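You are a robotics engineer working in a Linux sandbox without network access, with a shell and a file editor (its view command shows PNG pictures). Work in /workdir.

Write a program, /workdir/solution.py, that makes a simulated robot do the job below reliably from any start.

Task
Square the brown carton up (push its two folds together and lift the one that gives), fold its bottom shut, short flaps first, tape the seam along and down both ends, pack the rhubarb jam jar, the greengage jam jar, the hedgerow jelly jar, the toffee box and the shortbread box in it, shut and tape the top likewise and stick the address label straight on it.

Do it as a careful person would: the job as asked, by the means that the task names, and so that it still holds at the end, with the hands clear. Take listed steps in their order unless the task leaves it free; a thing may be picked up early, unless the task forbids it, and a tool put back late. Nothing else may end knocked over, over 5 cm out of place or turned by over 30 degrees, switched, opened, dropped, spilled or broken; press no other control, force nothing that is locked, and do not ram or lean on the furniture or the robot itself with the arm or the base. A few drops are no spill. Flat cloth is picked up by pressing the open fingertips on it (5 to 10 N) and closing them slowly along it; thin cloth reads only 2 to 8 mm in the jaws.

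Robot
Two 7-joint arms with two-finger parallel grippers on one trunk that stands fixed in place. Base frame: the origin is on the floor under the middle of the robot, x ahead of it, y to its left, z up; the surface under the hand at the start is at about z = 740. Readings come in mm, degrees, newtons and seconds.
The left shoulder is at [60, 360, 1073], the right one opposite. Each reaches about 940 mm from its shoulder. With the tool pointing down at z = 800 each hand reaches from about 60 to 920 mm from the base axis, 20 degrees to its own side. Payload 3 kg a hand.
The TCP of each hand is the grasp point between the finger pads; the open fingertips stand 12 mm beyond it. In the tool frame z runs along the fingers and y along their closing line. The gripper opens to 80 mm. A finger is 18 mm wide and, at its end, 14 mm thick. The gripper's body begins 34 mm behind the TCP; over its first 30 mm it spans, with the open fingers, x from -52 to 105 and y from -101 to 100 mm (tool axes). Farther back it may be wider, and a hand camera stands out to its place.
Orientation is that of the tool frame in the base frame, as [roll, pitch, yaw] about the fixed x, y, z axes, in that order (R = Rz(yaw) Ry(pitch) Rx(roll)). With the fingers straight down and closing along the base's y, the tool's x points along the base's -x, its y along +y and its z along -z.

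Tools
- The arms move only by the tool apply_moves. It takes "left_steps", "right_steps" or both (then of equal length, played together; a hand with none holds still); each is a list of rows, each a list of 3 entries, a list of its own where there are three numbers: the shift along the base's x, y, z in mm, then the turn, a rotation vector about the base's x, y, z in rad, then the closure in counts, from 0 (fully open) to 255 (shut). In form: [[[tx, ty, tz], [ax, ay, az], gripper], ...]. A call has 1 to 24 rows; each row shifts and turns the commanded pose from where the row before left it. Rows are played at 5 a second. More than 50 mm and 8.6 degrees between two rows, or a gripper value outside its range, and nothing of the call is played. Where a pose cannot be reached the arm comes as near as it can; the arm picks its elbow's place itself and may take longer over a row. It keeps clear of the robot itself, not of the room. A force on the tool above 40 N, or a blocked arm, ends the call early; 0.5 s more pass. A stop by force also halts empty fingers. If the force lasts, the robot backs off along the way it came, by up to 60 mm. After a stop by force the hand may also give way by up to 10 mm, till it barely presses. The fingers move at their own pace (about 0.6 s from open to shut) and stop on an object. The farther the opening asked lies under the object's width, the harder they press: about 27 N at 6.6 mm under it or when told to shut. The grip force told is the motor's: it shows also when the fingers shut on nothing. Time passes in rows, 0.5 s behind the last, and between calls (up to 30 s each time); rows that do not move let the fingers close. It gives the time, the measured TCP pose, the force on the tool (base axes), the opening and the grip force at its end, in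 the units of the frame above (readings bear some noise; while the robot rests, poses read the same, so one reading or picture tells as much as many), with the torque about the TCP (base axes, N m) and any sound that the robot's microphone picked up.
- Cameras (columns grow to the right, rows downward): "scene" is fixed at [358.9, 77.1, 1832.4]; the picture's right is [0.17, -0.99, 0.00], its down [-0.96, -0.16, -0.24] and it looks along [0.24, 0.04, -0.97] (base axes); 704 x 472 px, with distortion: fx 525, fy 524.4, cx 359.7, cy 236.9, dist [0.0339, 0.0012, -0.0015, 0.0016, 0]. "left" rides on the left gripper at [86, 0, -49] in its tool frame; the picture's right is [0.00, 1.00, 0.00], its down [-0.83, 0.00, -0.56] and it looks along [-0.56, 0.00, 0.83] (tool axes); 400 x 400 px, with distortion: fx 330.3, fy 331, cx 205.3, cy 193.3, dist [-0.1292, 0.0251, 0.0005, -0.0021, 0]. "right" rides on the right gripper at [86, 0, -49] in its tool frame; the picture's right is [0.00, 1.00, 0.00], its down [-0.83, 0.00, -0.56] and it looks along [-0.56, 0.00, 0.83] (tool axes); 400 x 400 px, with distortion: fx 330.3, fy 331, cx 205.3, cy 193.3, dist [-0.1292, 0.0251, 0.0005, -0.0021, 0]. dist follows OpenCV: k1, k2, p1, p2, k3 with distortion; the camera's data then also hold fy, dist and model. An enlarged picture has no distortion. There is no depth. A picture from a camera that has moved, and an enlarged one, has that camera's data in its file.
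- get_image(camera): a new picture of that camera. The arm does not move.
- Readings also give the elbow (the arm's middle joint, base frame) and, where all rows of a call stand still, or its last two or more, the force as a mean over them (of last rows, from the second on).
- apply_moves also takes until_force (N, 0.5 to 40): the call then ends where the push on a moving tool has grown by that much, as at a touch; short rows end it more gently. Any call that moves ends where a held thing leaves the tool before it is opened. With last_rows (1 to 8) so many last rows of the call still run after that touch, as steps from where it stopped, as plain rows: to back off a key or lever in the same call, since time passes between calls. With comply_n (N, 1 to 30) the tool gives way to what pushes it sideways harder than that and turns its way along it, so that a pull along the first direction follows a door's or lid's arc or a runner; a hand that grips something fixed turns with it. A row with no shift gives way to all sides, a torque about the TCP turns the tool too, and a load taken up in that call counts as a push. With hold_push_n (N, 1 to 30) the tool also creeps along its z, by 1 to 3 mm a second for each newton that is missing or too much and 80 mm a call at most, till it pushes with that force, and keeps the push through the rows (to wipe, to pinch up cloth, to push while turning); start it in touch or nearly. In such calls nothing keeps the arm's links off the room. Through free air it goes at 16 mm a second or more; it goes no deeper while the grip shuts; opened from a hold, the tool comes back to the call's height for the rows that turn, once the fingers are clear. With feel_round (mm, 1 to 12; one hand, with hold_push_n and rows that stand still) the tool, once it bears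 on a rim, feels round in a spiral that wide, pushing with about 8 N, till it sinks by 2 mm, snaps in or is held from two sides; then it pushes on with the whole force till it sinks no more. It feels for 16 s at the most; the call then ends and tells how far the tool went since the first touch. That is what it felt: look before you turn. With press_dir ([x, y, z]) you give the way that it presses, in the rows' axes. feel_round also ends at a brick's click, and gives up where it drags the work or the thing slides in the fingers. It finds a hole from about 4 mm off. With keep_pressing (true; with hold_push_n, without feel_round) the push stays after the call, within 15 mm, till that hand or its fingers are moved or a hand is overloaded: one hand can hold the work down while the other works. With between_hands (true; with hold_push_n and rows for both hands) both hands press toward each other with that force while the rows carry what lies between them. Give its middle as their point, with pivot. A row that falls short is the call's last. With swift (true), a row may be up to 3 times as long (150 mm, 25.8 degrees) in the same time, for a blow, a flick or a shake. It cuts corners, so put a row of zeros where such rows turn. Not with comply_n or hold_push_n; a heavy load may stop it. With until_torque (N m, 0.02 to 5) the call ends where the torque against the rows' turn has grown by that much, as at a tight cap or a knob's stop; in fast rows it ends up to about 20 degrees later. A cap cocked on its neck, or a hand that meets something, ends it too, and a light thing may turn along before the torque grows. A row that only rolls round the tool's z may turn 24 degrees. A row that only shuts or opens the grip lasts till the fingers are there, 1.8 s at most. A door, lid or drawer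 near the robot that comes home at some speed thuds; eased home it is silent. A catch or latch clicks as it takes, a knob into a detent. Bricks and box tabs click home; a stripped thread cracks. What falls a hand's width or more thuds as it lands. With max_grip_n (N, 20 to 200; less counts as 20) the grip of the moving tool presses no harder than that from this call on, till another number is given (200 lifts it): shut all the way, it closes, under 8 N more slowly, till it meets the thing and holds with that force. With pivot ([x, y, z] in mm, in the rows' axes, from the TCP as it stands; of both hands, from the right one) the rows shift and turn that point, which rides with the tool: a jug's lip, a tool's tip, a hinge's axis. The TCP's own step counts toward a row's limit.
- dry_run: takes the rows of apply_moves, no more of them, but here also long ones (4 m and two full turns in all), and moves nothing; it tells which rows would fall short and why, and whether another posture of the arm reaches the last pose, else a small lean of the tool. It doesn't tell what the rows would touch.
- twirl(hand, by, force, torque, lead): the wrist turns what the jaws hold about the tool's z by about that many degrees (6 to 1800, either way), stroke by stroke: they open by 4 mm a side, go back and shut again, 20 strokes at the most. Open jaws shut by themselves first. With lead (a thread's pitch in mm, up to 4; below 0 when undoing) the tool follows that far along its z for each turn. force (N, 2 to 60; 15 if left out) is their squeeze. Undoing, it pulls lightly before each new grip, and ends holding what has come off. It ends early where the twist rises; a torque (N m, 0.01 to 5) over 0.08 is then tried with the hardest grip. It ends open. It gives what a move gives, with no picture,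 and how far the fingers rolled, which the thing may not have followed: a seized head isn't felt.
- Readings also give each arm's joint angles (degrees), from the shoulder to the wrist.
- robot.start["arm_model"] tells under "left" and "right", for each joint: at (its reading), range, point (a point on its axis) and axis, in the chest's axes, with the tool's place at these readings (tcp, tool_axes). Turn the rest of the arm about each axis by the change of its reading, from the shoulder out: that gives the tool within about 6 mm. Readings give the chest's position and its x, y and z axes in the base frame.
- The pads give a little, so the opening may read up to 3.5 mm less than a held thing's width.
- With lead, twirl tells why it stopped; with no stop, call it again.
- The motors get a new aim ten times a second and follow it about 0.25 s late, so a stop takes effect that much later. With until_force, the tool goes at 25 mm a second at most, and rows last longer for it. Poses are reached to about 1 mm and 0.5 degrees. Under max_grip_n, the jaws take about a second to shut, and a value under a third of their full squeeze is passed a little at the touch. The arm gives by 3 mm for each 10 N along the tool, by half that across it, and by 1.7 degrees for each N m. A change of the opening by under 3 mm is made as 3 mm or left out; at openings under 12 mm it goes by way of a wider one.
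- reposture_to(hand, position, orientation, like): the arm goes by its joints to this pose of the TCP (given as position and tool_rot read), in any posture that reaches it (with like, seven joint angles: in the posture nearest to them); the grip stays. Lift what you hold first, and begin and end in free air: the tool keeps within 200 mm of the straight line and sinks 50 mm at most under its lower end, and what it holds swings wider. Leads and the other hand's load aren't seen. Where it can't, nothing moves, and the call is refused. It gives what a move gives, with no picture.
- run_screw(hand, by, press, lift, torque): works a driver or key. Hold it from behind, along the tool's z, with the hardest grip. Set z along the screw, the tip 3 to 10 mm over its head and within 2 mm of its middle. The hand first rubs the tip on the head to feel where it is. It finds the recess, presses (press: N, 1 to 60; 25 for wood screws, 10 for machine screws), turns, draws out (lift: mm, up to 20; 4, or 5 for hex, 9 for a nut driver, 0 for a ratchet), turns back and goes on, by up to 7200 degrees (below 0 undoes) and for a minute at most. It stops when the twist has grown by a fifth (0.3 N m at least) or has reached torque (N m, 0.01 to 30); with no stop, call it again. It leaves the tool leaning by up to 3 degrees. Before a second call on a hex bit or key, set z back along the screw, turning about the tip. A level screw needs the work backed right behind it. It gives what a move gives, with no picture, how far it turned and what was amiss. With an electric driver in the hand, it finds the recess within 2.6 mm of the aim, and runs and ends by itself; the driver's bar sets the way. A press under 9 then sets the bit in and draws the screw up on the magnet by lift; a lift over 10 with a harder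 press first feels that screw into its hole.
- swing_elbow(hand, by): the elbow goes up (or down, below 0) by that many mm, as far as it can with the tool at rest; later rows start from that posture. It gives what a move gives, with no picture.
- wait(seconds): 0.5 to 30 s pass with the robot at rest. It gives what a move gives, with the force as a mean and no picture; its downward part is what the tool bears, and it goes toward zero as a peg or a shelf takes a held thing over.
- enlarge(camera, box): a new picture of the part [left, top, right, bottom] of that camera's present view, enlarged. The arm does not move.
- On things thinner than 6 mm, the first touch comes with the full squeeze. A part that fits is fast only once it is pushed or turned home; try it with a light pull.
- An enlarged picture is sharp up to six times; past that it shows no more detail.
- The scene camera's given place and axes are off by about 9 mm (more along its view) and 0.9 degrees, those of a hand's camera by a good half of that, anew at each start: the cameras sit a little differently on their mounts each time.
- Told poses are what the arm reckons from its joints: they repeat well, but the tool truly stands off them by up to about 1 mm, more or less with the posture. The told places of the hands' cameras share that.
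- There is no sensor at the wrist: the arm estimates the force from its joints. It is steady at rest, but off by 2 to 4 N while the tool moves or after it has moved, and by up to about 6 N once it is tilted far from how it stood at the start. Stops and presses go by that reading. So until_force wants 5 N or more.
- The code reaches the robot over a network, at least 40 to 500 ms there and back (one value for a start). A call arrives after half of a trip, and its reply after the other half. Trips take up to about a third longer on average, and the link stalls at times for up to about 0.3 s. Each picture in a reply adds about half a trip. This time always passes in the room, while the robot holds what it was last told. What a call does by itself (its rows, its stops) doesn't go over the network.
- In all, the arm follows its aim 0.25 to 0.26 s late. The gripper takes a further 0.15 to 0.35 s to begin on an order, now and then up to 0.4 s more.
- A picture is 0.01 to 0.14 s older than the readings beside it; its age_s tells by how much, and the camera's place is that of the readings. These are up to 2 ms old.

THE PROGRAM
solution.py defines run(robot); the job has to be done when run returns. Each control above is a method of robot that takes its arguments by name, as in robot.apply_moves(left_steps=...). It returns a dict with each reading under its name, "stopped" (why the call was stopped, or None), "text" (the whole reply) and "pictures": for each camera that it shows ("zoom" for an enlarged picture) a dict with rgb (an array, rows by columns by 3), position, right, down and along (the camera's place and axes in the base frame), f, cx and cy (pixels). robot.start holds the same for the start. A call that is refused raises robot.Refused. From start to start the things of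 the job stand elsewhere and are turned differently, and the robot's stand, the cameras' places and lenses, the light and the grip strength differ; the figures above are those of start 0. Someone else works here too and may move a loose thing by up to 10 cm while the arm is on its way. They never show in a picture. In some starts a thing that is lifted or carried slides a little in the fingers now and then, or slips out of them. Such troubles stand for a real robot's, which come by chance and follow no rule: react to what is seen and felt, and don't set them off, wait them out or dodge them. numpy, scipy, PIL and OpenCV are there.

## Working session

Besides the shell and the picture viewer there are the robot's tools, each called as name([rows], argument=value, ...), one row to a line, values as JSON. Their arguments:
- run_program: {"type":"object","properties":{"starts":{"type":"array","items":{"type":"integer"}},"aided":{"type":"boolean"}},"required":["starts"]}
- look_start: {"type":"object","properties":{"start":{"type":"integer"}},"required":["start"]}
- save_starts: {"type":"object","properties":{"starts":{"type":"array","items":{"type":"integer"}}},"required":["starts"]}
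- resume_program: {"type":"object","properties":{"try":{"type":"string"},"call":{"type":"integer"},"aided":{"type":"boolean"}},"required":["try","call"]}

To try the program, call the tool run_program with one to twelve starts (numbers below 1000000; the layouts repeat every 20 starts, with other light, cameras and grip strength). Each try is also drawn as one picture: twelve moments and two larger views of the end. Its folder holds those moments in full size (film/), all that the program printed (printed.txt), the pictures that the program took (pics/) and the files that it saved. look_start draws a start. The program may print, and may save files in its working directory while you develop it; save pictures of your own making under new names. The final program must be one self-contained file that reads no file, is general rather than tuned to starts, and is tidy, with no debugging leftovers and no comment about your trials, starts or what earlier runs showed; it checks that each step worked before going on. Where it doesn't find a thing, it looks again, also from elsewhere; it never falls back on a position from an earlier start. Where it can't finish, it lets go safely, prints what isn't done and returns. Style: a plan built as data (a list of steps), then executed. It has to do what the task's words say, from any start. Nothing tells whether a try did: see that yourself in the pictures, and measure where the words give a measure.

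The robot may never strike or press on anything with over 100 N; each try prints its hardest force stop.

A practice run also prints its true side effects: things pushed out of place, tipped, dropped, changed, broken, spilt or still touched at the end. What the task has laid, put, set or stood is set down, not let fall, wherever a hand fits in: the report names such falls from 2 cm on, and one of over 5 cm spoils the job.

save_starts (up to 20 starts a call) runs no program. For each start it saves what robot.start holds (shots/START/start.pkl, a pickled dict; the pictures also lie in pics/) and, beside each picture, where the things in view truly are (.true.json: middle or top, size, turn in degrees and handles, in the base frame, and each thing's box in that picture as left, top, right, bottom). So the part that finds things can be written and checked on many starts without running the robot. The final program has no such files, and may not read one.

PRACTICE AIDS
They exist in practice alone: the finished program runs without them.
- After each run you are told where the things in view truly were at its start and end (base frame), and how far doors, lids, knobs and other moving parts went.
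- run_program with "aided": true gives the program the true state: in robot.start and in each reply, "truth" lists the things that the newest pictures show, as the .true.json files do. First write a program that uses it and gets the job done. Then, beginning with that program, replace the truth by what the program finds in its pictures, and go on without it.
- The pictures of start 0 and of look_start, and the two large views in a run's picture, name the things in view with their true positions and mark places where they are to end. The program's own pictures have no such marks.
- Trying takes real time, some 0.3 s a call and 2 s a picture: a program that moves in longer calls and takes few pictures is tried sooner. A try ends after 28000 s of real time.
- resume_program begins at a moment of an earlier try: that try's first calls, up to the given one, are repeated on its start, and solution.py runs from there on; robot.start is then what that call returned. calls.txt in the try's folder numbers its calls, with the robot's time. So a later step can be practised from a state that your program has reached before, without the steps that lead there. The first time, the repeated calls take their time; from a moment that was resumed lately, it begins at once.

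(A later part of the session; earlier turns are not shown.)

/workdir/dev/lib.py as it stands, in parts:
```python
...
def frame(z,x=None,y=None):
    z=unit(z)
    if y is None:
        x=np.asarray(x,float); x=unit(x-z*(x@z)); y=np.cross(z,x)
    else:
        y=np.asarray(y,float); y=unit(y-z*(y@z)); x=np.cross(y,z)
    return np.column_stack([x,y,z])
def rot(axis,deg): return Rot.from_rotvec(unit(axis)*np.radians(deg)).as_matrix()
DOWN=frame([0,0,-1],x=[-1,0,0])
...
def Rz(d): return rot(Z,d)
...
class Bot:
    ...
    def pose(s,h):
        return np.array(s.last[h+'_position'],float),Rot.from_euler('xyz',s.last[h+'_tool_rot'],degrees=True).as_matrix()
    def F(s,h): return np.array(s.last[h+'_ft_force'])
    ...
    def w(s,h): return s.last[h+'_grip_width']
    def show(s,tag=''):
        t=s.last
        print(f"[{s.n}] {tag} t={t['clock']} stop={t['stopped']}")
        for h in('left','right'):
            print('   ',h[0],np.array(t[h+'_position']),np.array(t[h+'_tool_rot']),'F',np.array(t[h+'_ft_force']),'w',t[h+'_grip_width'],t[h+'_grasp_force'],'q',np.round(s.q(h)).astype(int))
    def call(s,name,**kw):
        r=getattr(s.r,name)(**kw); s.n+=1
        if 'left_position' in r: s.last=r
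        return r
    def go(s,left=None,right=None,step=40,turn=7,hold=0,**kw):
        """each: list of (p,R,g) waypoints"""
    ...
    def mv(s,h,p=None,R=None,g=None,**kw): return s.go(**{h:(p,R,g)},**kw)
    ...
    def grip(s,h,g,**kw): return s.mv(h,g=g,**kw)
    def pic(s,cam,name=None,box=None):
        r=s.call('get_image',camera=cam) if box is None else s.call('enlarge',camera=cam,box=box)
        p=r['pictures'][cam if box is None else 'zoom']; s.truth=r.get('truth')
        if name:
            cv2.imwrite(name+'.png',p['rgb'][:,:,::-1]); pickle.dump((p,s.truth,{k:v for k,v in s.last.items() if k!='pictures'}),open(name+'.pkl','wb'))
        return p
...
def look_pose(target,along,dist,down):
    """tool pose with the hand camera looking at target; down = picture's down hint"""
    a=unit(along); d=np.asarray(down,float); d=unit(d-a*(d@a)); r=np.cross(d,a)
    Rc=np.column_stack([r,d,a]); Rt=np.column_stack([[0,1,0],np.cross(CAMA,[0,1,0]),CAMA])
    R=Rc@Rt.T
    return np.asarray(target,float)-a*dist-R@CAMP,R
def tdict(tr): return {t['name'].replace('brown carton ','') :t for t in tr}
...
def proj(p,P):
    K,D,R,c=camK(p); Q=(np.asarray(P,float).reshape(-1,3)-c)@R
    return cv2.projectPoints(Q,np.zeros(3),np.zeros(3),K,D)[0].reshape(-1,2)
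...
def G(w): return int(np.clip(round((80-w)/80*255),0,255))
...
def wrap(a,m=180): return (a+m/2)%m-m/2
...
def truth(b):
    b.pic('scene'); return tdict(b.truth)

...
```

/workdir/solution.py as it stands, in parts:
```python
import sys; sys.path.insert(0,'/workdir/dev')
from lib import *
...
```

resume_program(try="032_start3", call=154, aided=true)

```text
start 3: the program ran to its end; ended at 496 s after 6 calls; force stops 0; side effects: none; picture: runs/033_start3/film.png
truly, at the start (base frame, mm): brown carton middle [604.0, 57.0, 742.0], turned -76.0 degrees; rhubarb jam jar middle [482.0, 299.0, 771.0], turned -50.0 degrees; brown carton inside top [560.0, 46.0, 823.0], turned -76.0 degrees; greengage jam jar middle [597.0, 236.0, 771.0], turned 162.0 degrees; hedgerow jelly jar middle [454.0, 211.0, 771.0], turned 11.0 degrees; toffee box middle [644.0, 324.0, 770.0], turned 15.0 degrees; shortbread box middle [739.0, 379.0, 767.0], turned -131.0 degrees; address label middle [685.0, -470.0, 815.0], turned -90.0 degrees; brown carton back bottom flap middle [554.0, -120.0, 751.0], turned to 0.0 degrees (shut 90.0, open 0.0); brown carton back wall middle [642.0, -98.0, 751.0], turned to 178.0 degrees (shut 90.0, open 0.0); brown carton left top flap middle [680.0, 112.0, 748.0], turned to 0.0 degrees (shut 90.0, open 0.0); brown carton left wall middle [595.0, 91.0, 748.0], turned to 2.0 degrees (shut 90.0, open 0.0); red tape gun middle [615.0, -311.0, 769.0], turned -1.0 degrees; brown carton front bottom flap middle [515.0, 35.0, 742.0], turned to 0.0 degrees (shut 90.0, open 0.0); brown carton left bottom flap middle [510.0, 70.0, 748.0], turned to 0.0 degrees (shut 90.0, open 0.0); brown carton front top flap middle [692.0,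 79.0, 742.0], turned to 0.0 degrees (shut 90.0, open 0.0)
truly, at the end (base frame, mm): brown carton middle [543.0, 189.0, 792.0], turned 0.0 degrees; rhubarb jam jar middle [440.0, 419.0, 771.0], turned -50.0 degrees; brown carton inside top [543.0, 107.0, 748.0], turned 0.0 degrees; greengage jam jar middle [651.0, 433.0, 771.0], turned 163.0 degrees; hedgerow jelly jar middle [509.0, 436.0, 771.0], turned 11.0 degrees; toffee box middle [725.0, 410.0, 770.0], turned 0.0 degrees; shortbread box middle [816.0, 400.0, 767.0], turned 180.0 degrees; address label middle [685.0, -470.0, 815.0], turned -90.0 degrees; brown carton front top flap middle [543.0, 224.0, 865.0], turned to -58.0 degrees (shut 90.0, open 0.0); brown carton left top flap middle [427.0, 107.0, 880.0], turned to -0.0 degrees (shut 90.0, open 0.0); brown carton back top flap middle [545.0, -9.0, 865.0], turned to -57.9 degrees (shut 90.0, open 0.0); brown carton back wall middle [545.0, 26.0, 792.0], turned to 90.6 degrees (shut 90.0, open 0.0); brown carton right wall middle [661.0, 108.0, 792.0], turned to 89.4 degrees (shut 90.0, open 0.0); brown carton left wall middle [427.0, 107.0, 792.0], turned to 89.4 degrees (shut 90.0, open 0.0); brown carton front bottom flap middle [543.0, 149.0, 742.0], turned to 90.2 degrees (shut 90.0, open 0.0); brown carton right bottom flap middle [620.0, 107.0, 746.0], turned to 89.9 degrees (shut 90.0, open 0.0)
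truly, parts that move: brown carton back bottom flap turns from 90 (shut) to 0 (open) degrees: 0 at the start, 0 to 90.2 on the way, 90.1 at the end; brown carton back wall turns from 90 (shut) to 0 (open) degrees: 178 at the start, 90.6 to 178 on the way, 90.6 at the end; brown carton left top flap turns from 90 (shut) to 0 (open) degrees: 0 at the start, 0 to 0 on the way, -0 at the end; brown carton left wall turns from 90 (shut) to 0 (open) degrees: 2 at the start, 2 to 89.4 on the way, 89.4 at the end; brown carton front bottom flap turns from 90 (shut) to 0 (open) degrees: 0 at the start, 0 to 90.2 on the way, 90.2 at the end; brown carton left bottom flap turns from 90 (shut) to 0 (open) degrees: 0 at the start, 0 to 90 on the way, 89.9 at the end; brown carton front top flap turns from 90 (shut) to 0 (open) degrees: 0 at the start, -98.5 to 0.3 on the way, -58 at the end; brown carton back top flap turns from 90 (shut) to 0 (open) degrees: 0.4 at the start, -98.2 to 0.4 on the way, -57.9 at the end
[ 544.   141.2 1066.3] [[ 0.  -1.   0. ]
 [ 0.6  0.  -0.8]
 [ 0.8  0.   0.6]]
[3]  t=492.9 stop=None
    l [ 544.   140.  1066.8] [ -0.1 -55.8  90. ] F [ 3.3 -2.7  2.7] w 80.1 0.0 q [-10  25  11 131 104 117  28]
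    r [ 544.2  -99.2 1080.6] [-179.9    0.1  179.9] F [-0.9  1.4  1.4] w 49.9 0.0 q [  6   0  23 117   0  63  28]
[6]  t=496.1 stop=None
    l [ 544.2  140.  1066.8] [ -0.2 -55.8  90. ] F [ 3.2 -3.   2.7] w 80.1 0.0 q [-10  25  11 130 104 117  28]
    r [ 544.2  -99.4 1080.6] [-179.7    0.1   89.6] F [-0.6 -0.9  0. ] w 49.9 0.1 q [  6   0  22 117   0  63 119]
```

```bash
cd /workdir; cat > /tmp/v.py <<'E'
import sys; sys.path.insert(0,'/workdir/dev')
from lib import *
out=[]
for n in 'ab':
    p,t,l=pickle.load(open(f'runs/033_start3/{n}.pkl','rb'))
    c=np.array(l['right_position'])
    xs=np.arange(130,-130,-.4); zs=np.arange(170,-30,-.4); Xx,Zz=np.meshgrid(xs,zs)
    P=np.c_[c[0]+Xx.ravel(),np.full(Xx.size,c[1]+(0 if n=='a' else 0)),c[2]+Zz.ravel()]
    uv=proj(p,P).astype(np.float32).reshape(Xx.shape+(2,))
    im=cv2.remap(p['rgb'],uv[...,0],uv[...,1],cv2.INTER_CUBIC)[:,:,::-1].copy()
    for v in range(-120,121,20):
        u=int((130-v)/.4); cv2.line(im,(u,0),(u,8),(0,0,255),1); cv2.putText(im,str(v),(u-12,20),0,.35,(0,0,255))
        for z in range(-20,170,20): cv2.circle(im,(u,int((170-z)/.4)),1,(0,0,255),-1)
    for z in range(-20,170,20): cv2.putText(im,str(z),(0,int((170-z)/.4)),0,.35,(0,0,255))
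    out.append(im)
cv2.imwrite('view/out.png',np.hstack(out))
E
python /tmp/v.py
```

```text
(no output)
```

View /workdir/view/out.png

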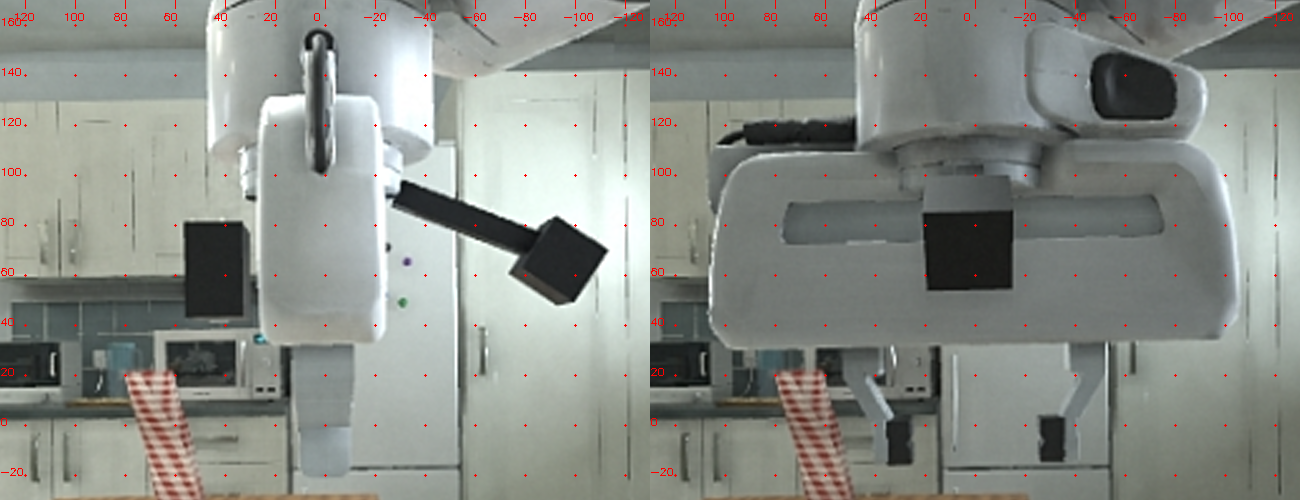

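```bash
cd /workdir
cat >> dev/lib.py <<'E'
def flap_pose(c,u,half,th,side,r,lean,cam=1,shift=0,g=0):
    """c top centre at hinge level, u outward; th inward angle; side +1 outer face, -1 inner; cam +1 outside"""
    t=np.radians(th); d=-u*np.sin(t)+Z*np.cos(t); m=side*(u*np.cos(t)+Z*np.sin(t)); k=np.cross(Z,u)
    R=rot(k,lean)@frame(-Z,x=u*cam)
    return c+u*half+k*shift+d*r+m*(1.75+9*abs(m@R[:,0]))-R@[0,0,12],R,g
def up(e,dz): return (e[0]+[0,0,dz],)+tuple(e[1:])
def flaps(b,tag=''):
    T=tdict(b.last.get('truth') or []); f=lambda v:','.join(f'{x:.0f}' for x in v); c=T.get('brown carton')
    print(f'[{b.n}]',tag,c and f"({f(c['centre'])} y{c['yaw']:.0f} t{c['tilt']})",' '.join(f"{n[0]}{v['now']:.0f}" for n,v in sorted(T.items()) if 'top flap' in n),'|',f(b.F('left')),'|',f(b.F('right')))
    return T
E
cat > solution.py <<'E'
import sys; sys.path.insert(0,'/workdir/dev')
from lib import *
def run(robot):
    b=Bot(robot); b.g['left']=b.g['right']=0
    c=np.array([544,107.7,843.]); Q=Rz(.4); L=Q@X; W=Q@Y; cs=c-4*Z
    def both(fl,fr,ths,**kw): return b.go(left=[fl(t) for t in ths],right=[fr(t) for t in ths],**kw)
    # long flaps flat
    fl=lambda t:flap_pose(c,W,81.7,t,-1,60,np.interp(-t,[90,141],[8,15])); fr=lambda t:flap_pose(c,-W,81.7,t,-1,60,np.interp(-t,[90,141],[8,15]))
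    both(fl,fr,(-45,-60,-75,-90,-105,-120,-130,-141),step=12,hold=2); flaps(b,141)
    b.call('wait',seconds=30); flaps(b)
    both(fl,fr,(-120,-100,-80,-60),step=12); b.go(left=up(fl(-60),130),right=up(fr(-60),130)); flaps(b,'back')
    # short flaps
    fl=lambda t:flap_pose(cs,L,117,t,-1,60,3,cam=1); fr=lambda t:flap_pose(cs,-L,117,t,-1,60,8)
    b.go(left=[(np.array([680,250,1020.]),Rz(-135)@DOWN),up(fl(15),110)],right=[(np.array([430,-30,1020.]),Rz(45)@DOWN),up(fr(15),110)]); b.show()
    both(fl,fr,(15,0,-15,-30,-45,-60),step=12,hold=2); flaps(b,60); b.show()
    both(fl,fr,(-40,-20,0),step=12); b.go(left=up(fl(0),110),right=up(fr(0),110)); flaps(b,'back')
    b.go(left=(np.array([600,300,1020.]),Rz(-90)@DOWN),right=(np.array([450,-300,1050.]),DOWN))
    todo=[('rhubarb jam jar',(440,419),62,-66,24,0,50,20),('hedgerow jelly jar',(509,436),62,0,24,0,50,18),('greengage jam jar',(651,433),62,66,24,0,50,20),('toffee box',(725,410),60,-38,-28,5,40,18),('shortbread box',(816,400),55,40,-28,-7,40,15)]
    for n,xy,hh,l,w_,off,wd,ov in todo:
        p=np.array([xy[0]+off*(1 if l>=0 else -1),xy[1],740+hh+12.-ov]); 
        b.go(left=[(np.r_[b.p['left'][:2],985],),(np.r_[p[:2],985],DOWN,0),(p,)]); b.grip('left',255); w=b.w('left')
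        R=Q@(DOWN if l>=0 else Rz(-179.9)@DOWN); e=c+Q@[l+off,w_,0]
        b.go(left=[(np.r_[p[:2],985],),(np.r_[(p[:2]+e[:2])/2,985],Rz(-90 if l<0 else 0)@DOWN),(np.r_[e[:2],985],R),(np.r_[e[:2],835],)],step=30); F0=b.F('left')
        for z in (818,813):
            b.mv('left',np.r_[e[:2],z],step=5,hold=2); t=tdict(b.last['truth']).get(n); print(n,w,b.w('left'),z,b.pose('left')[0],b.F('left'),t and t['foot_top_z'])
        b.grip('left',G(wd+5)); b.mv('left',np.r_[e[:2],985],step=20); T=flaps(b); print(T.get(n))
        if l<0: b.mv('left',[600,300,1000],Rz(-90)@DOWN)
    b.go(left=look_pose([544,108,780],[0,0,-1],330,[1,0,0])); b.pic('left','l0')
E
```

```text
(no output)
```

resume_program(try="032_start3", call=154, aided=true)

```text
start 3: the program ran to its end; ended at 642 s after 51 calls; force stops 0; side effects: none; picture: runs/034_start3/film.png
truly, at the start (base frame, mm): brown carton middle [604.0, 57.0, 742.0], turned -76.0 degrees; rhubarb jam jar middle [482.0, 299.0, 771.0], turned -50.0 degrees; brown carton inside top [560.0, 46.0, 823.0], turned -76.0 degrees; greengage jam jar middle [597.0, 236.0, 771.0], turned 162.0 degrees; hedgerow jelly jar middle [454.0, 211.0, 771.0], turned 11.0 degrees; toffee box middle [644.0, 324.0, 770.0], turned 15.0 degrees; shortbread box middle [739.0, 379.0, 767.0], turned -131.0 degrees; address label middle [685.0, -470.0, 815.0], turned -90.0 degrees; brown carton back bottom flap middle [554.0, -120.0, 751.0], turned to 0.0 degrees (shut 90.0, open 0.0); brown carton back wall middle [642.0, -98.0, 751.0], turned to 178.0 degrees (shut 90.0, open 0.0); brown carton left top flap middle [680.0, 112.0, 748.0], turned to 0.0 degrees (shut 90.0, open 0.0); brown carton left wall middle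 [595.0, 91.0, 748.0], turned to 2.0 degrees (shut 90.0, open 0.0); red tape gun middle [615.0, -311.0, 769.0], turned -1.0 degrees; brown carton front bottom flap middle [515.0, 35.0, 742.0], turned to 0.0 degrees (shut 90.0, open 0.0); brown carton left bottom flap middle [510.0, 70.0, 748.0], turned to 0.0 degrees (shut 90.0, open 0.0); brown carton front top flap middle [692.0, 79.0, 742.0], turned to 0.0 degrees (shut 90.0, open 0.0)
truly, at the end (base frame, mm): brown carton middle [546.0, 189.0, 792.0], turned 0.0 degrees; rhubarb jam jar middle [480.0, 132.0, 778.0], turned 131.0 degrees; brown carton inside top [546.0, 108.0, 748.0], turned 0.0 degrees; greengage jam jar middle [611.0, 133.0, 778.0], turned 164.0 degrees; hedgerow jelly jar middle [545.0, 133.0, 775.0], turned 12.0 degrees; toffee box middle [510.0, 79.0, 777.0], turned -180.0 degrees; shortbread box middle [584.0, 81.0, 775.0], turned -179.0 degrees; address label middle [685.0, -470.0, 815.0], turned -90.0 degrees; brown carton right top flap middle [682.0, 108.0, 875.0], turned to -27.4 degrees (shut 90.0, open 0.0); brown carton front top flap middle [546.0, 230.0, 847.0], turned to -83.8 degrees (shut 90.0, open 0.0); brown carton back top flap middle [547.0, -15.0, 847.0], turned to -85.0 degrees (shut 90.0, open 0.0); brown carton left top flap middle [411.0, 108.0, 875.0], turned to -27.6 degrees (shut 90.0, open 0.0); brown carton right wall middle [663.0, 107.0, 792.0], turned to 89.4 degrees (shut 90.0, open 0.0); brown carton back wall middle [547.0, 26.0, 792.0], turned to 90.6 degrees (shut 90.0, open 0.0); brown carton right bottom flap middle [622.0, 107.0, 745.0], turned to 89.7 degrees (shut 90.0, open 0.0); brown carton left wall middle [429.0, 108.0, 792.0], turned to 89.4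 degrees (shut 90.0, open 0.0)
truly, parts that move: brown carton back bottom flap turns from 90 (shut) to 0 (open) degrees: 0 at the start, 0 to 90.1 on the way, 90 at the end; brown carton back wall turns from 90 (shut) to 0 (open) degrees: 178 at the start, 90.6 to 178 on the way, 90.6 at the end; brown carton left top flap turns from 90 (shut) to 0 (open) degrees: 0 at the start, -58.4 to 0 on the way, -27.6 at the end; brown carton left wall turns from 90 (shut) to 0 (open) degrees: 2 at the start, 2 to 89.4 on the way, 89.4 at the end; brown carton front bottom flap turns from 90 (shut) to 0 (open) degrees: 0 at the start, 0 to 90.2 on the way, 90 at the end; brown carton left bottom flap turns from 90 (shut) to 0 (open) degrees: 0 at the start, 0 to 89.9 on the way, 89.7 at the end; brown carton front top flap turns from 90 (shut) to 0 (open) degrees: 0 at the start, -138.2 to 0 on the way, -83.8 at the end; brown carton back top flap turns from 90 (shut) to 0 (open) degrees: -57.9 at the start, -140 to -57.9 on the way, -85 at the end
 b-85 f-84 l-0 | 1,-1,0 | -0,-1,0
[5]  t=527.1 stop=None
    l [ 635.9  108.2 1016.8] [179.9   2.9   0.3] F [ 0.9  0.8 -0.2] w 80.1 0.1 q [ -33   38   69  100  -36   71 -134]
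    r [ 450.4  107.5 1016.8] [-179.6    8.  -179.8] F [-0.6 -1.2  0.4] w 80.1 0.1 q [ 18  14  36 113 -18  52  63]
[6] 60 (546,189,792 y0 t90) b-85 f-84 l-58 | -2,-1,3 | 3,-1,3
[6]  t=532.0 stop=None
    l [709.9 109.4 887.9] [179.8   3.    0.5] F [-2.3 -1.2  3.4] w 80.1 0.0 q [ -18   54   53   86  -44   66 -136]
    r [378.7 106.4 888.9] [-179.8    8.1 -179.9] F [ 2.8 -0.9  2.6] w 79.8 0.0 q [ 23  20  33 126 -31  36  79]
[8] back (546,189,792 y0 t90) b-85 f-84 l-28 | 1,0,-0 | -2,-1,1
rhubarb jam jar 49.4 49.4 818 [479.7 131.3 818.6] [ 1.2 -0.6  0.5] [765.0, 827.0]
rhubarb jam jar 49.4 49.4 813 [479.8 131.4 814.3] [ 0.5 -0.4  1.1] [760.0, 823.0]
[17]  (546,189,792 y0 t90) b-85 f-84 l-28 | 1,-1,-1 | -2,-0,-1
{'name': 'rhubarb jam jar', 'centre': [479.0, 132.0, 778.0], 'size': [50.0, 50.0, 62.0], 'yaw': 130.0, 'tilt': 0, 'foot_top_z': [747.0, 809.0]}
hedgerow jelly jar 49.1 49.1 818 [545.8 131.7 819.2] [0.2 0.  0.8] [762.0, 824.0]
hedgerow jelly jar 49.1 49.1 813 [545.4 131.5 814.6] [-0.1 -0.3  1.4] [757.0, 819.0]
[25]  (546,189,792 y0 t90) b-85 f-84 l-28 | 2,-0,-0 | -0,-0,0
{'name': 'hedgerow jelly jar', 'centre': [545.0, 132.0, 775.0], 'size': [50.0, 50.0, 62.0], 'yaw': 12.0, 'tilt': 0, 'foot_top_z': [744.0, 806.0]}
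greengage jam jar 49.7 49.7 818 [611.9 132.3 819.9] [ 1.3 -0.1  0.4] [764.0, 827.0]
greengage jam jar 49.7 49.7 813 [612.4 132.2 814.9] [ 1.  -0.8  1.1] [759.0, 822.0]
[32]  (546,189,792 y0 t90) b-85 f-84 l-28 | 1,-1,-2 | -0,-0,1
{'name': 'greengage jam jar', 'centre': [611.0, 133.0, 778.0], 'size': [50.0, 50.0, 62.0], 'yaw': 164.0, 'tilt': 0, 'foot_top_z': [747.0, 809.0]}
toffee box 39.5 39.5 818 [514.6  79.3 819.7] [1.9 0.3 2.5] [764.0, 825.0]
toffee box 39.5 39.5 813 [514.4  79.1 815. ] [0.8 0.5 2.2] [759.0, 820.0]
[40]  (546,189,792 y0 t90) b-85 f-84 l-28 | 1,0,-1 | -1,0,-0
{'name': 'toffee box', 'centre': [510.0, 79.0, 777.0], 'size': [60.0, 40.0, 60.0], 'yaw': -180.0, 'tilt': 0, 'foot_top_z': [747.0, 807.0]}
shortbread box 38.7 38.7 818 [579.8  79.3 821.2] [ 1.5 -1.5  0.8] [767.0, 822.0]
shortbread box 38.7 38.7 813 [579.8  79.2 815.7] [ 1.2 -2.1  0.5] [761.0, 817.0]
[49]  (546,189,792 y0 t90) b-85 f-84 l-28 | 1,-1,-1 | 0,-1,0
{'name': 'shortbread box', 'centre': [584.0, 81.0, 775.0], 'size': [80.0, 40.0, 55.0], 'yaw': -179.0, 'tilt': 0, 'foot_top_z': [747.0, 802.0]}
```

```bash
cd /workdir
cat > solution.py <<'E'
import sys; sys.path.insert(0,'/workdir/dev')
from lib import *
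def run(robot):
    b=Bot(robot); b.g['left']=b.g['right']=0
    c=np.array([546,107.7,843.]); Q=Rz(.4); L=Q@X; W=Q@Y; cs=c-4*Z
    def both(fl,fr,ths,**kw): return b.go(left=[fl(t) for t in ths],right=[fr(t) for t in ths],**kw)
    rr=lambda t:np.interp(t,[0,90],[66,50])
    fl=lambda t:flap_pose(cs,L,117,t,1,rr(t),np.interp(t,[-30,60],[3,10]),cam=1); fr=lambda t:flap_pose(cs,-L,117,t,1,rr(t),12)
    b.go(left=[(np.array([680,250,1020.]),Rz(-135)@DOWN),up(fl(-45),110)],right=[(np.array([400,-30,1020.]),Rz(45)@DOWN),up(fr(-45),110)]); b.show()
    both(fl,fr,(-45,-30,-15,0,15,30,45,60,75,90),step=12,hold=2); flaps(b,90); b.show()
    for t in (100,106,112):
        both(fl,fr,(t,),step=4,hold=3); flaps(b,t)
    b.call('wait',seconds=30); flaps(b); b.show()
    both(fl,fr,(90,70,50),step=12); b.go(left=up(fl(50),110),right=up(fr(50),110)); flaps(b,'back')
    fl=lambda t:flap_pose(c,W,81.7,t,1,np.interp(t,[-60,0],[68,58]),np.interp(t,[-80,-20],[50,27])); fr=lambda t:flap_pose(c,-W,81.7,t,1,np.interp(t,[-60,0],[68,58]),np.interp(t,[-80,-20],[50,27]))
    out=lambda e,u,d,dz:(e[0]+u*d+Z*dz,)+e[1:]
    b.go(left=[(np.array([620,300,1020.]),Rz(-90)@DOWN),out(fl(-105),W,35,130)],right=[(np.array([480,-100,1020.]),Rz(90)@DOWN),out(fr(-105),-W,35,130)])
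    b.go(left=[out(fl(-105),W,35,0),fl(-105)],right=[out(fr(-105),-W,35,0),fr(-105)]); flaps(b,'under'); b.show()
    for ths in ((-90,-75,-60),(-45,-30,-15),(0,),(10,),(20,),(30,),(45,)):
        both(fl,fr,ths,step=12,hold=2); flaps(b,ths[-1])
    b.pic('scene','s')
E
```

```text
(no output)
```

resume_program(try="034_start3", call=203, aided=true)

```text
start 3: the program ran to its end; ended at 681 s after 20 calls; force stops 2, the hardest at 41 N; side effects: toffee box was let fall 2 cm into its place; picture: runs/035_start3/film.png
truly, at the start (base frame, mm): brown carton middle [604.0, 57.0, 742.0], turned -76.0 degrees; rhubarb jam jar middle [482.0, 299.0, 771.0], turned -50.0 degrees; brown carton inside top [560.0, 46.0, 823.0], turned -76.0 degrees; greengage jam jar middle [597.0, 236.0, 771.0], turned 162.0 degrees; hedgerow jelly jar middle [454.0, 211.0, 771.0], turned 11.0 degrees; toffee box middle [644.0, 324.0, 770.0], turned 15.0 degrees; shortbread box middle [739.0, 379.0, 767.0], turned -131.0 degrees; address label middle [685.0, -470.0, 815.0], turned -90.0 degrees; brown carton back bottom flap middle [554.0, -120.0, 751.0], turned to 0.0 degrees (shut 90.0, open 0.0); brown carton back wall middle [642.0, -98.0, 751.0], turned to 178.0 degrees (shut 90.0, open 0.0); brown carton left top flap middle [680.0, 112.0, 748.0], turned to 0.0 degrees (shut 90.0, open 0.0); brown carton left wall middle [595.0, 91.0, 748.0], turned to 2.0 degrees (shut 90.0, open 0.0); red tape gun middle [615.0, -311.0, 769.0], turned -1.0 degrees; brown carton front bottom flap middle [515.0, 35.0, 742.0], turned to 0.0 degrees (shut 90.0, open 0.0); brown carton left bottom flap middle [510.0, 70.0, 748.0], turned to 0.0 degrees (shut 90.0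, open 0.0); brown carton front top flap middle [692.0, 79.0, 742.0], turned to 0.0 degrees (shut 90.0, open 0.0)
truly, at the end (base frame, mm): brown carton middle [546.0, 186.0, 792.0], turned -1.0 degrees; rhubarb jam jar middle [479.0, 130.0, 778.0], turned 130.0 degrees; greengage jam jar middle [610.0, 130.0, 778.0], turned 163.0 degrees; hedgerow jelly jar middle [545.0, 130.0, 774.0], turned 11.0 degrees; toffee box middle [722.0, 416.0, 770.0], turned -7.0 degrees; shortbread box middle [816.0, 400.0, 767.0], turned 180.0 degrees; brown carton back top flap middle [545.0, -18.0, 847.0], turned to -84.7 degrees (shut 90.0, open 0.0); brown carton left top flap middle [410.0, 106.0, 875.0], turned to -27.6 degrees (shut 90.0, open 0.0); brown carton right top flap middle [682.0, 103.0, 875.0], turned to -27.4 degrees (shut 90.0, open 0.0); brown carton back wall middle [546.0, 23.0, 792.0], turned to 90.6 degrees (shut 90.0, open 0.0); brown carton front top flap middle [547.0, 227.0, 847.0], turned to -83.9 degrees (shut 90.0, open 0.0); brown carton left wall middle [429.0, 106.0, 792.0], turned to 89.4 degrees (shut 90.0, open 0.0); brown carton right wall middle [663.0, 103.0, 792.0], turned to 89.4 degrees (shut 90.0, open 0.0); brown carton back bottom flap middle [546.0, 63.0, 742.0], turned to 90.0 degrees (shut 90.0, open 0.0); brown carton left bottom flap middle [470.0, 106.0, 745.0], turned to 89.7 degrees (shut 90.0, open 0.0); brown carton right bottom flap middle [622.0, 103.0, 745.0], turned to 89.7 degrees (shut 90.0, open 0.0)
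truly, parts that move: brown carton back bottom flap turns from 90 (shut) to 0 (open) degrees: 0 at the start, 0 to 90.1 on the way, 90 at the end; brown carton back wall turns from 90 (shut) to 0 (open) degrees: 178 at the start, 90.6 to 178 on the way, 90.6 at the end; brown carton left top flap turns from 90 (shut) to 0 (open) degrees: 0 at the start, -58.4 to 0 on the way, -27.6 at the end; brown carton left wall turns from 90 (shut) to 0 (open) degrees: 2 at the start, 2 to 89.4 on the way, 89.4 at the end; brown carton front bottom flap turns from 90 (shut) to 0 (open) degrees: 0 at the start, 0 to 90.2 on the way, 90 at the end; brown carton left bottom flap turns from 90 (shut) to 0 (open) degrees: 0 at the start, 0 to 89.9 on the way, 89.7 at the end; brown carton front top flap turns from 90 (shut) to 0 (open) degrees: 0 at the start, -138.2 to 0 on the way, -83.9 at the end; brown carton back top flap turns from 90 (shut) to 0 (open) degrees: -57.9 at the start, -140 to -57.9 on the way, -84.7 at the end
| 0,-0,-0 | -0,-1,1
[7]  (546,186,792 y-1 t90) b-85 f-84 l-28 | 0,-0,-0 | -0,-1,1
[7]  t=671.0 stop=None
    l [741.5 238.1 951.4] [178.8   2.2 -40.7] F [ 0.  -0.4 -0.3] w 80.1 0.0 q [-120  -72   96   83   70   88  118]
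    r [405.5  -7.4 982.7] [ 179.1    8.8 -179.3] F [-0.5 -1.4  0.9] w 80.1 0.0 q [  9  -6  38 141  -3  38  48]
STOP stopped in row 1 (left hand): the arm was blocked (arm near the other arm);
STOP stopped in row 1 (left hand): the arm was blocked (arm near the other arm);
[9] back (546,186,792 y-1 t90) b-85 f-84 l-28 | 0,-0,-0 | -0,-1,1
SHORT 10 left 180 [-120.  -72.   96.   84.   70.   88.  119.]
SHORT 10 right 137 [  9.  -7.  37. 141.  -2.  38.  42.]
SHORT 11 left 180 [-119.  -65.  102.   95.   80.   88.  109.]
SHORT 11 right 136 [ 13.  -2.  32. 145.  30.  19.  14.]
SHORT 12 left 179 [-118.  -71.   97.   96.   86.   97.  118.]
SHORT 12 right 151 [ 12.   3.  32. 144.  47.  12. -18.]
[12] under (546,186,792 y-1 t90) b-85 f-84 l-28 | 1,-2,0 | -1,-1,-0
[12]  t=675.4 stop=None
    l [696.8 243.1 918.5] [159.6  -5.2 -28.1] F [ 0.9 -1.5  0.2] w 80.1 0.0 q [-118  -71   97   96   86   97  118]
    r [452.5 -17.7 940.1] [ 158.6   16.6 -166.3] F [-1.4 -1.1 -0.2] w 80.1 0.1 q [ 12   3  32 144  47  12 -18]
SHORT 13 left 159 [-118.  -71.   97.   96.   86.   97.  118.]
SHORT 13 right 110 [ 12.   4.  33. 144.  54.  11. -28.]
[13] -60 (546,186,792 y-1 t90) b-85 f-84 l-28 | 1,-2,0 | -2,1,1
SHORT 14 left 154 [-118.  -71.   97.   96.   86.   97.  118.]
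SHORT 14 right 88 [ 11.   5.  33. 142.  57.  12. -36.]
[14] -15 (546,186,792 y-1 t90) b-85 f-84 l-28 | 1,-1,0 | -2,-0,1
SHORT 15 left 157 [-118.  -71.   97.   96.   86.   97.  118.]
SHORT 15 right 86 [ 10.   6.  33. 142.  56.  13. -40.]
[15] 0 (546,186,792 y-1 t90) b-85 f-84 l-28 | 1,-1,-0 | -1,0,0
SHORT 16 left 160 [-118.  -71.   97.   96.   86.   97.  118.]
SHORT 16 right 85 [ 10.   7.  33. 141.  54.  13. -42.]
[16] 10 (546,186,792 y-1 t90) b-85 f-84 l-28 | 1,-1,0 | -1,-1,-0
SHORT 17 left 163 [-118.  -71.   97.   96.   86.   97.  118.]
SHORT 17 right 86 [ 10.   8.  32. 140.  52.  14. -44.]
[17] 20 (546,186,792 y-1 t90) b-85 f-84 l-28 | 0,-1,0 | -2,-2,0
SHORT 18 left 168 [-118.  -71.   97.   96.   86.   97.  118.]
SHORT 18 right 88 [  9.   9.  33. 139.  52.  14. -48.]
[18] 30 (546,186,792 y-1 t90) b-85 f-84 l-28 | 1,-1,0 | -0,1,1
SHORT 19 left 175 [-118.  -71.   97.   96.   86.   97.  118.]
SHORT 19 right 93 [  9.  10.  32. 138.  51.  14. -50.]
[19] 45 (546,186,792 y-1 t90) b-85 f-84 l-28 | 1,-1,0 | -2,-0,-0
```

```bash
cd /workdir; sed -n '150,160p' runs/034_start3/calls.txt | cut -c1-150; echo ...; tail -8 runs/034_start3/calls.txt | cut -c1-150; head -30 runs/035_start3/printed.txt | cut -c1-200; cat dev/kin.py
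```

```text
150 465.9 s apply_moves
151 468.1 s apply_moves
152 469.2 s apply_moves
153 479.8 s wait
154 483.3 s apply_moves
155 488.5 s apply_moves
156 519.0 s wait
157 521.1 s apply_moves
158 522.5 s apply_moves
159 527.1 s apply_moves
160 532.0 s apply_moves
...
198 633.4 s apply_moves
199 634.3 s apply_moves
200 636.1 s apply_moves
201 637.2 s apply_moves
202 638.4 s apply_moves
203 640.7 s apply_moves
204 642.4 s apply_moves
205 642.5 s get_image
SHORT 1 left 146 [-128.  -84.   80.   88.   84.  100.  118.]
SHORT 1 right 104 [ 12. -20.  20. 144.   8.  54.  -2.]
SHORT 2 left 183 [-127.  -84.   82.   78.   85.  100.  100.]
SHORT 2 right 158 [ 10. -16.  33. 143.   6.  44.  38.]
[2]  t=635.1 stop=None
    l [764.  283.6 977.8] [178.9   1.1 -54.5] F [0.9 0.3 0.4] w 80.1 0.0 q [-127  -84   82   78   85  100  100]
    r [ 402.8  -47.2 1020.1] [ 179.1    7.5 -179.3] F [-0.2 -0.2  0.4] w 80.1 0.0 q [ 10 -16  33 143   6  44  38]
STOP stopped in row 5 (left hand): the arm was blocked (arm near the other arm);
[3] 90 (546,186,792 y-1 t90) b-85 f-84 l-28 | 1,-2,-0 | -0,0,-0
[3]  t=636.9 stop=stopped in row 5 (left hand): the arm was blocked (arm near the other arm); the commanded pose is now the measured one
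    l [755.9 252.6 961.7] [178.8   1.3 -45. ] F [ 1.2 -1.9 -0.1] w 80.1 0.1 q [-123  -74   94   80   73   91  113]
    r [398.1 -21.2 996.8] [ 179.     8.  -179.3] F [-0.1  0.3 -0.4] w 80.1 0.0 q [ 10 -11  36 142   2  40  44]
STOP stopped in row 8 (left hand): the arm was blocked (arm near the other arm);
[4] 100 (546,186,792 y-1 t90) b-85 f-84 l-28 | 0,-1,0 | -1,1,0
STOP stopped in row 2 (left hand): the arm was blocked (arm near the other arm);
[5] 106 (546,186,792 y-1 t90) b-85 f-84 l-28 | -0,-1,-1 | -2,-0,-0
STOP stopped in row 2 (left hand): the arm was blocked (arm near the other arm);
[6] 112 (546,186,792 y-1 t90) b-85 f-84 l-28 | 0,-0,-0 | -0,-1,1
[7]  (546,186,792 y-1 t90) b-85 f-84 l-28 | 0,-0,-0 | -0,-1,1
[7]  t=671.0 stop=None
    l [741.5 238.1 951.4] [178.8   2.2 -40.7] F [ 0.  -0.4 -0.3] w 80.1 0.0 q [-120  -72   96   83   70   88  118]
    r [405.5  -7.4 982.7] [ 179.1    8.8 -179.3] F [-0.5 -1.4  0.9] w 80.1 0.0 q [  9  -6  38 141  -3  38  48]
STOP stopped in row 1 (left hand): the arm was blocked (arm near the other arm);
STOP stopped in row 1 (left hand): the arm was blocked (arm near the other arm);
[9] back (546,186,792 y-1 t90) b-85 f-84 l-28 | 0,-0,-0 | -0,-1,1
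SHORT 10 left 180 [-120.  -72.   96.   84.   70.   88.  119.]
SHORT 10 right 137 [  9.  -7.  37. 141.  -2.  38.  42.]
SHORT 11 left 180 [-119.  -65.  102.   95.   80.   88.  109.]
SHORT 11 right 136 [ 13.  -2.  32. 145.  30.  19.  14.]
SHORT 12 left 179 [-118.  -71.   97.   96.   86.   97.  118.]
import numpy as np, pickle
from scipy.spatial.transform import Rotation as Rot
M=pickle.load(open('/workdir/shots/0/start.pkl','rb'))['arm_model']
CH=np.array([0,0,1073.])
def rv(a,t):
    K=np.array([[0,-a[2],a[1]],[a[2],0,-a[0]],[-a[1],a[0],0]]); return np.eye(3)+np.sin(t)*K+(1-np.cos(t))*K@K
class Kin:
    def __init__(s,h):
        m=M[h]; s.at=np.array(m['at']); s.rng=np.array(m['range']); s.pt=np.array(m['point'])+CH
        s.ax=np.array(m['axis']); s.ax/=np.linalg.norm(s.ax,axis=1)[:,None]; s.tcp=np.array(m['tcp'])+CH; s.R0=Rot.from_matrix(np.array(m['tool_axes']).T).as_matrix(); s.h=h
    def fk(s,q):
        R=np.eye(3); t=np.zeros(3); P=[];A=[]
        for i in range(7):
            P.append(R@s.pt[i]+t); A.append(R@s.ax[i])
            Q=rv(s.ax[i],np.radians(q[i]-s.at[i])); t=t+R@(s.pt[i]-Q@s.pt[i]); R=R@Q
        return R@s.tcp+t,R@s.R0,np.array(P),np.array(A)
    def jac(s,q):
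        p,R,P,A=s.fk(q); return p,R,np.vstack([np.cross(A,p-P).T/300,A.T])
    def ik(s,p,R,q,it=60,null=0.0,pref=None,margin=3):
        q=np.array(q,float); lo,hi=s.rng[:,0]+margin,s.rng[:,1]-margin
        for _ in range(it):
            p0,R0,J=s.jac(q); e=np.r_[(p-p0)/300,Rot.from_matrix(R@R0.T).as_rotvec()]
            n=np.linalg.norm(e)
            if n<1e-4 and not null: break
            if n>.4: e*=.4/n
            Jp=J.T@np.linalg.inv(J@J.T+1e-4*np.eye(6)); dq=Jp@e
            if null:
                u=(2*q-lo-hi)/(hi-lo); g=-u**5 if pref is None else np.radians(pref-q)
                dq+=null*(np.eye(7)-Jp@J)@g
            q=np.clip(q+np.degrees(dq),lo,hi)
        p0,R0,_,_=s.fk(q)
        return q,np.linalg.norm(p-p0)+np.degrees(Rot.from_matrix(R@R0.T).magnitude())
    def margin(s,q): return np.min(np.minimum(q-s.rng[:,0],s.rng[:,1]-q))
K={h:Kin(h) for h in M}
if __name__=='__main__':
    np.set_printoptions(precision=1,suppress=True)
    for h in K:
        print(h,*K[h].fk([0,0,0,90,0,90,0]),sep='\n')
```

```bash
cd /workdir; paste <(cut -c1-40 runs/034_start3/calls.txt) <(cut -c1-60 runs/035_start3/calls.txt) | awk '{d=$2-$6; if ((d-p)^2>0.05) print; p=d}' | head -40; ls runs/035_start3 runs/035_start3/film
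```

```text
189 608.7 s apply_moves	189 604.4 s apply_moves
193 616.2 s apply_moves	193 612.6 s apply_moves
196 626.2 s apply_moves	196 620.4 s apply_moves
198 633.4 s apply_moves	198 623.1 s apply_moves
203 640.7 s apply_moves	203 630.0 s apply_moves
204 642.4 s apply_moves	204 633.5 s apply_moves
205 642.5 s get_image	205 635.1 s apply_moves
	206 636.9 s apply_moves
	207 638.9 s apply_moves
	208 639.7 s apply_moves
	209 640.5 s apply_moves
	210 671.0 s wait
	211 671.7 s apply_moves
	212 672.3 s apply_moves
	213 673.0 s apply_moves
	214 674.3 s apply_moves
	215 675.4 s apply_moves
	216 676.2 s apply_moves
	217 676.9 s apply_moves
	218 677.7 s apply_moves
	219 678.4 s apply_moves
	220 679.2 s apply_moves
	221 679.9 s apply_moves
	222 680.6 s apply_moves
runs/035_start3:
calls.txt
film
film.png
pics
printed.txt
s.pkl
s.png
solution.py

runs/035_start3/film:
00_480s.png
01_519s.png
02_519s.png
03_551s.png
04_582s.png
05_582s.png
06_613s.png
07_613s.png
08_671s.png
09_681s.png
10_681s.png
11_681s.png
```

View /workdir/runs/035_start3/film.png

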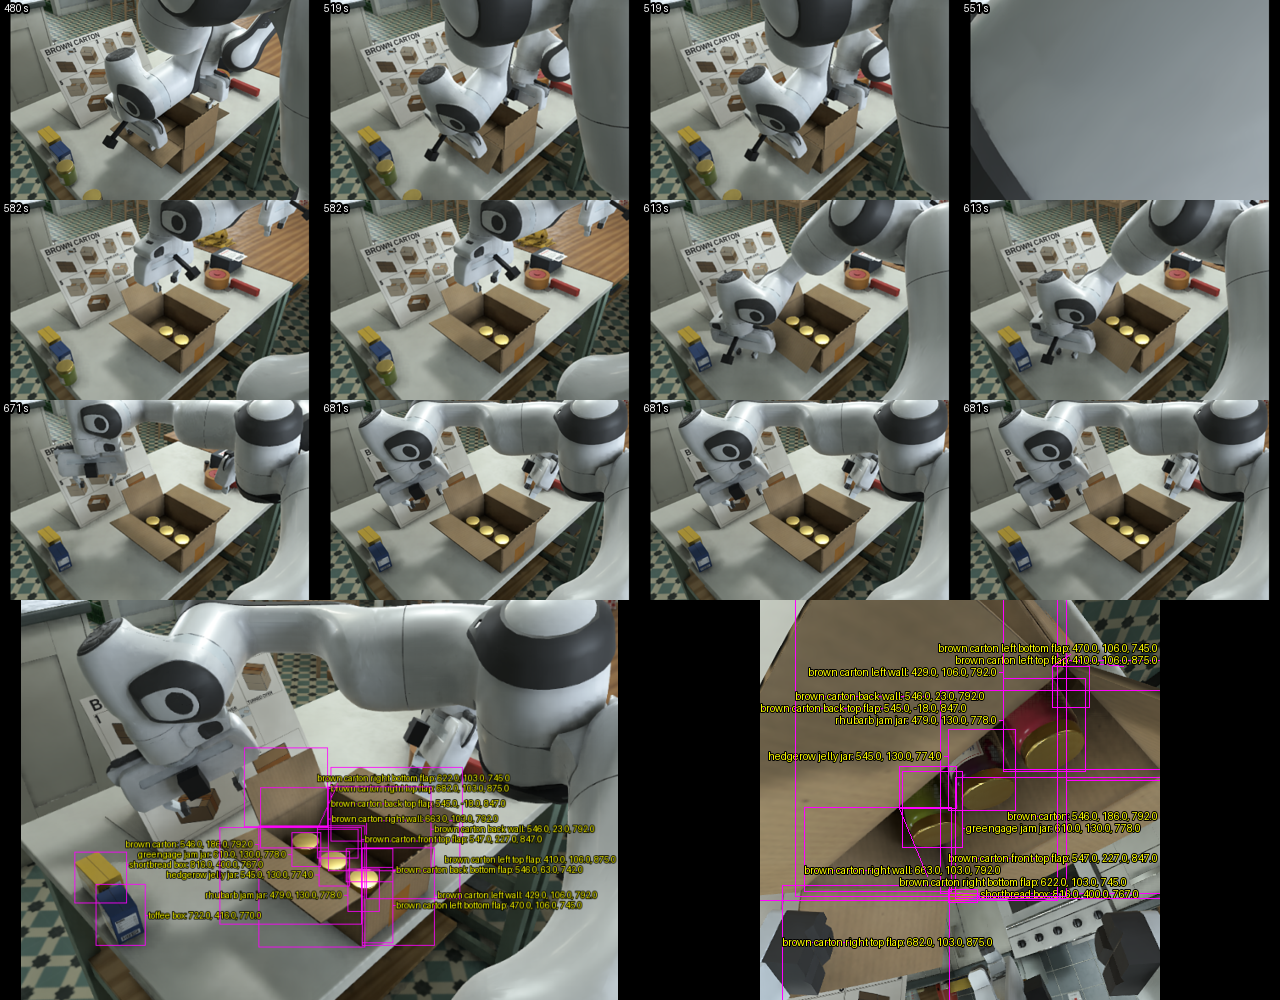

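```bash
cd /workdir
python - <<'E'
s=open('/workdir/solution.py').read()
add='''    for n,hh,l,w_,off,wd,ov in [('toffee box',60,-38,-28,5,40,18),('shortbread box',55,40,-28,-7,40,16)]:
      for k in range(3):
        b.go(left=(np.array([700,350,1000.]),DOWN,0)); t=truth(b)[n]; xy=t['centre']; R0=Rz(wrap(t['yaw']))@DOWN
        p=np.array([xy[0]+off*(1 if l>=0 else -1),xy[1],740+hh+12.-ov]); 
        b.go(left=[(np.r_[p[:2],900],R0,0),(p,)]); b.grip('left',255); w=b.w('left')
        R=Q@(DOWN if l>=0 else Rz(-179.9)@DOWN); e=c+Q@[l+off,w_,0]
        r=b.go(left=[(np.r_[p[:2],965],),(np.r_[(p[:2]+e[:2])/2,965],Rz(-90 if l<0 else 0)@DOWN),(np.r_[e[:2],965],R),(np.r_[e[:2],835],)],step=30)
        if r['stopped']: print(r['text'][:300]); continue
        b.mv('left',np.r_[e[:2],811],step=5,hold=2); t=tdict(b.last['truth']).get(n); print(n,w,b.w('left'),b.pose('left')[0],b.F('left'),t and t['foot_top_z'])
        b.grip('left',G(wd+5)); b.mv('left',np.r_[e[:2],985],step=20); T=flaps(b); print(T.get(n))
        if l<0: b.mv('left',[600,300,1000],Rz(-90)@DOWN)
        break
    b.g['left']=0
'''
s=s.replace("    rr=lambda",add+"    rr=lambda")
open('/workdir/solution.py','w').write(s)
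E
```

```text
(no output)
```

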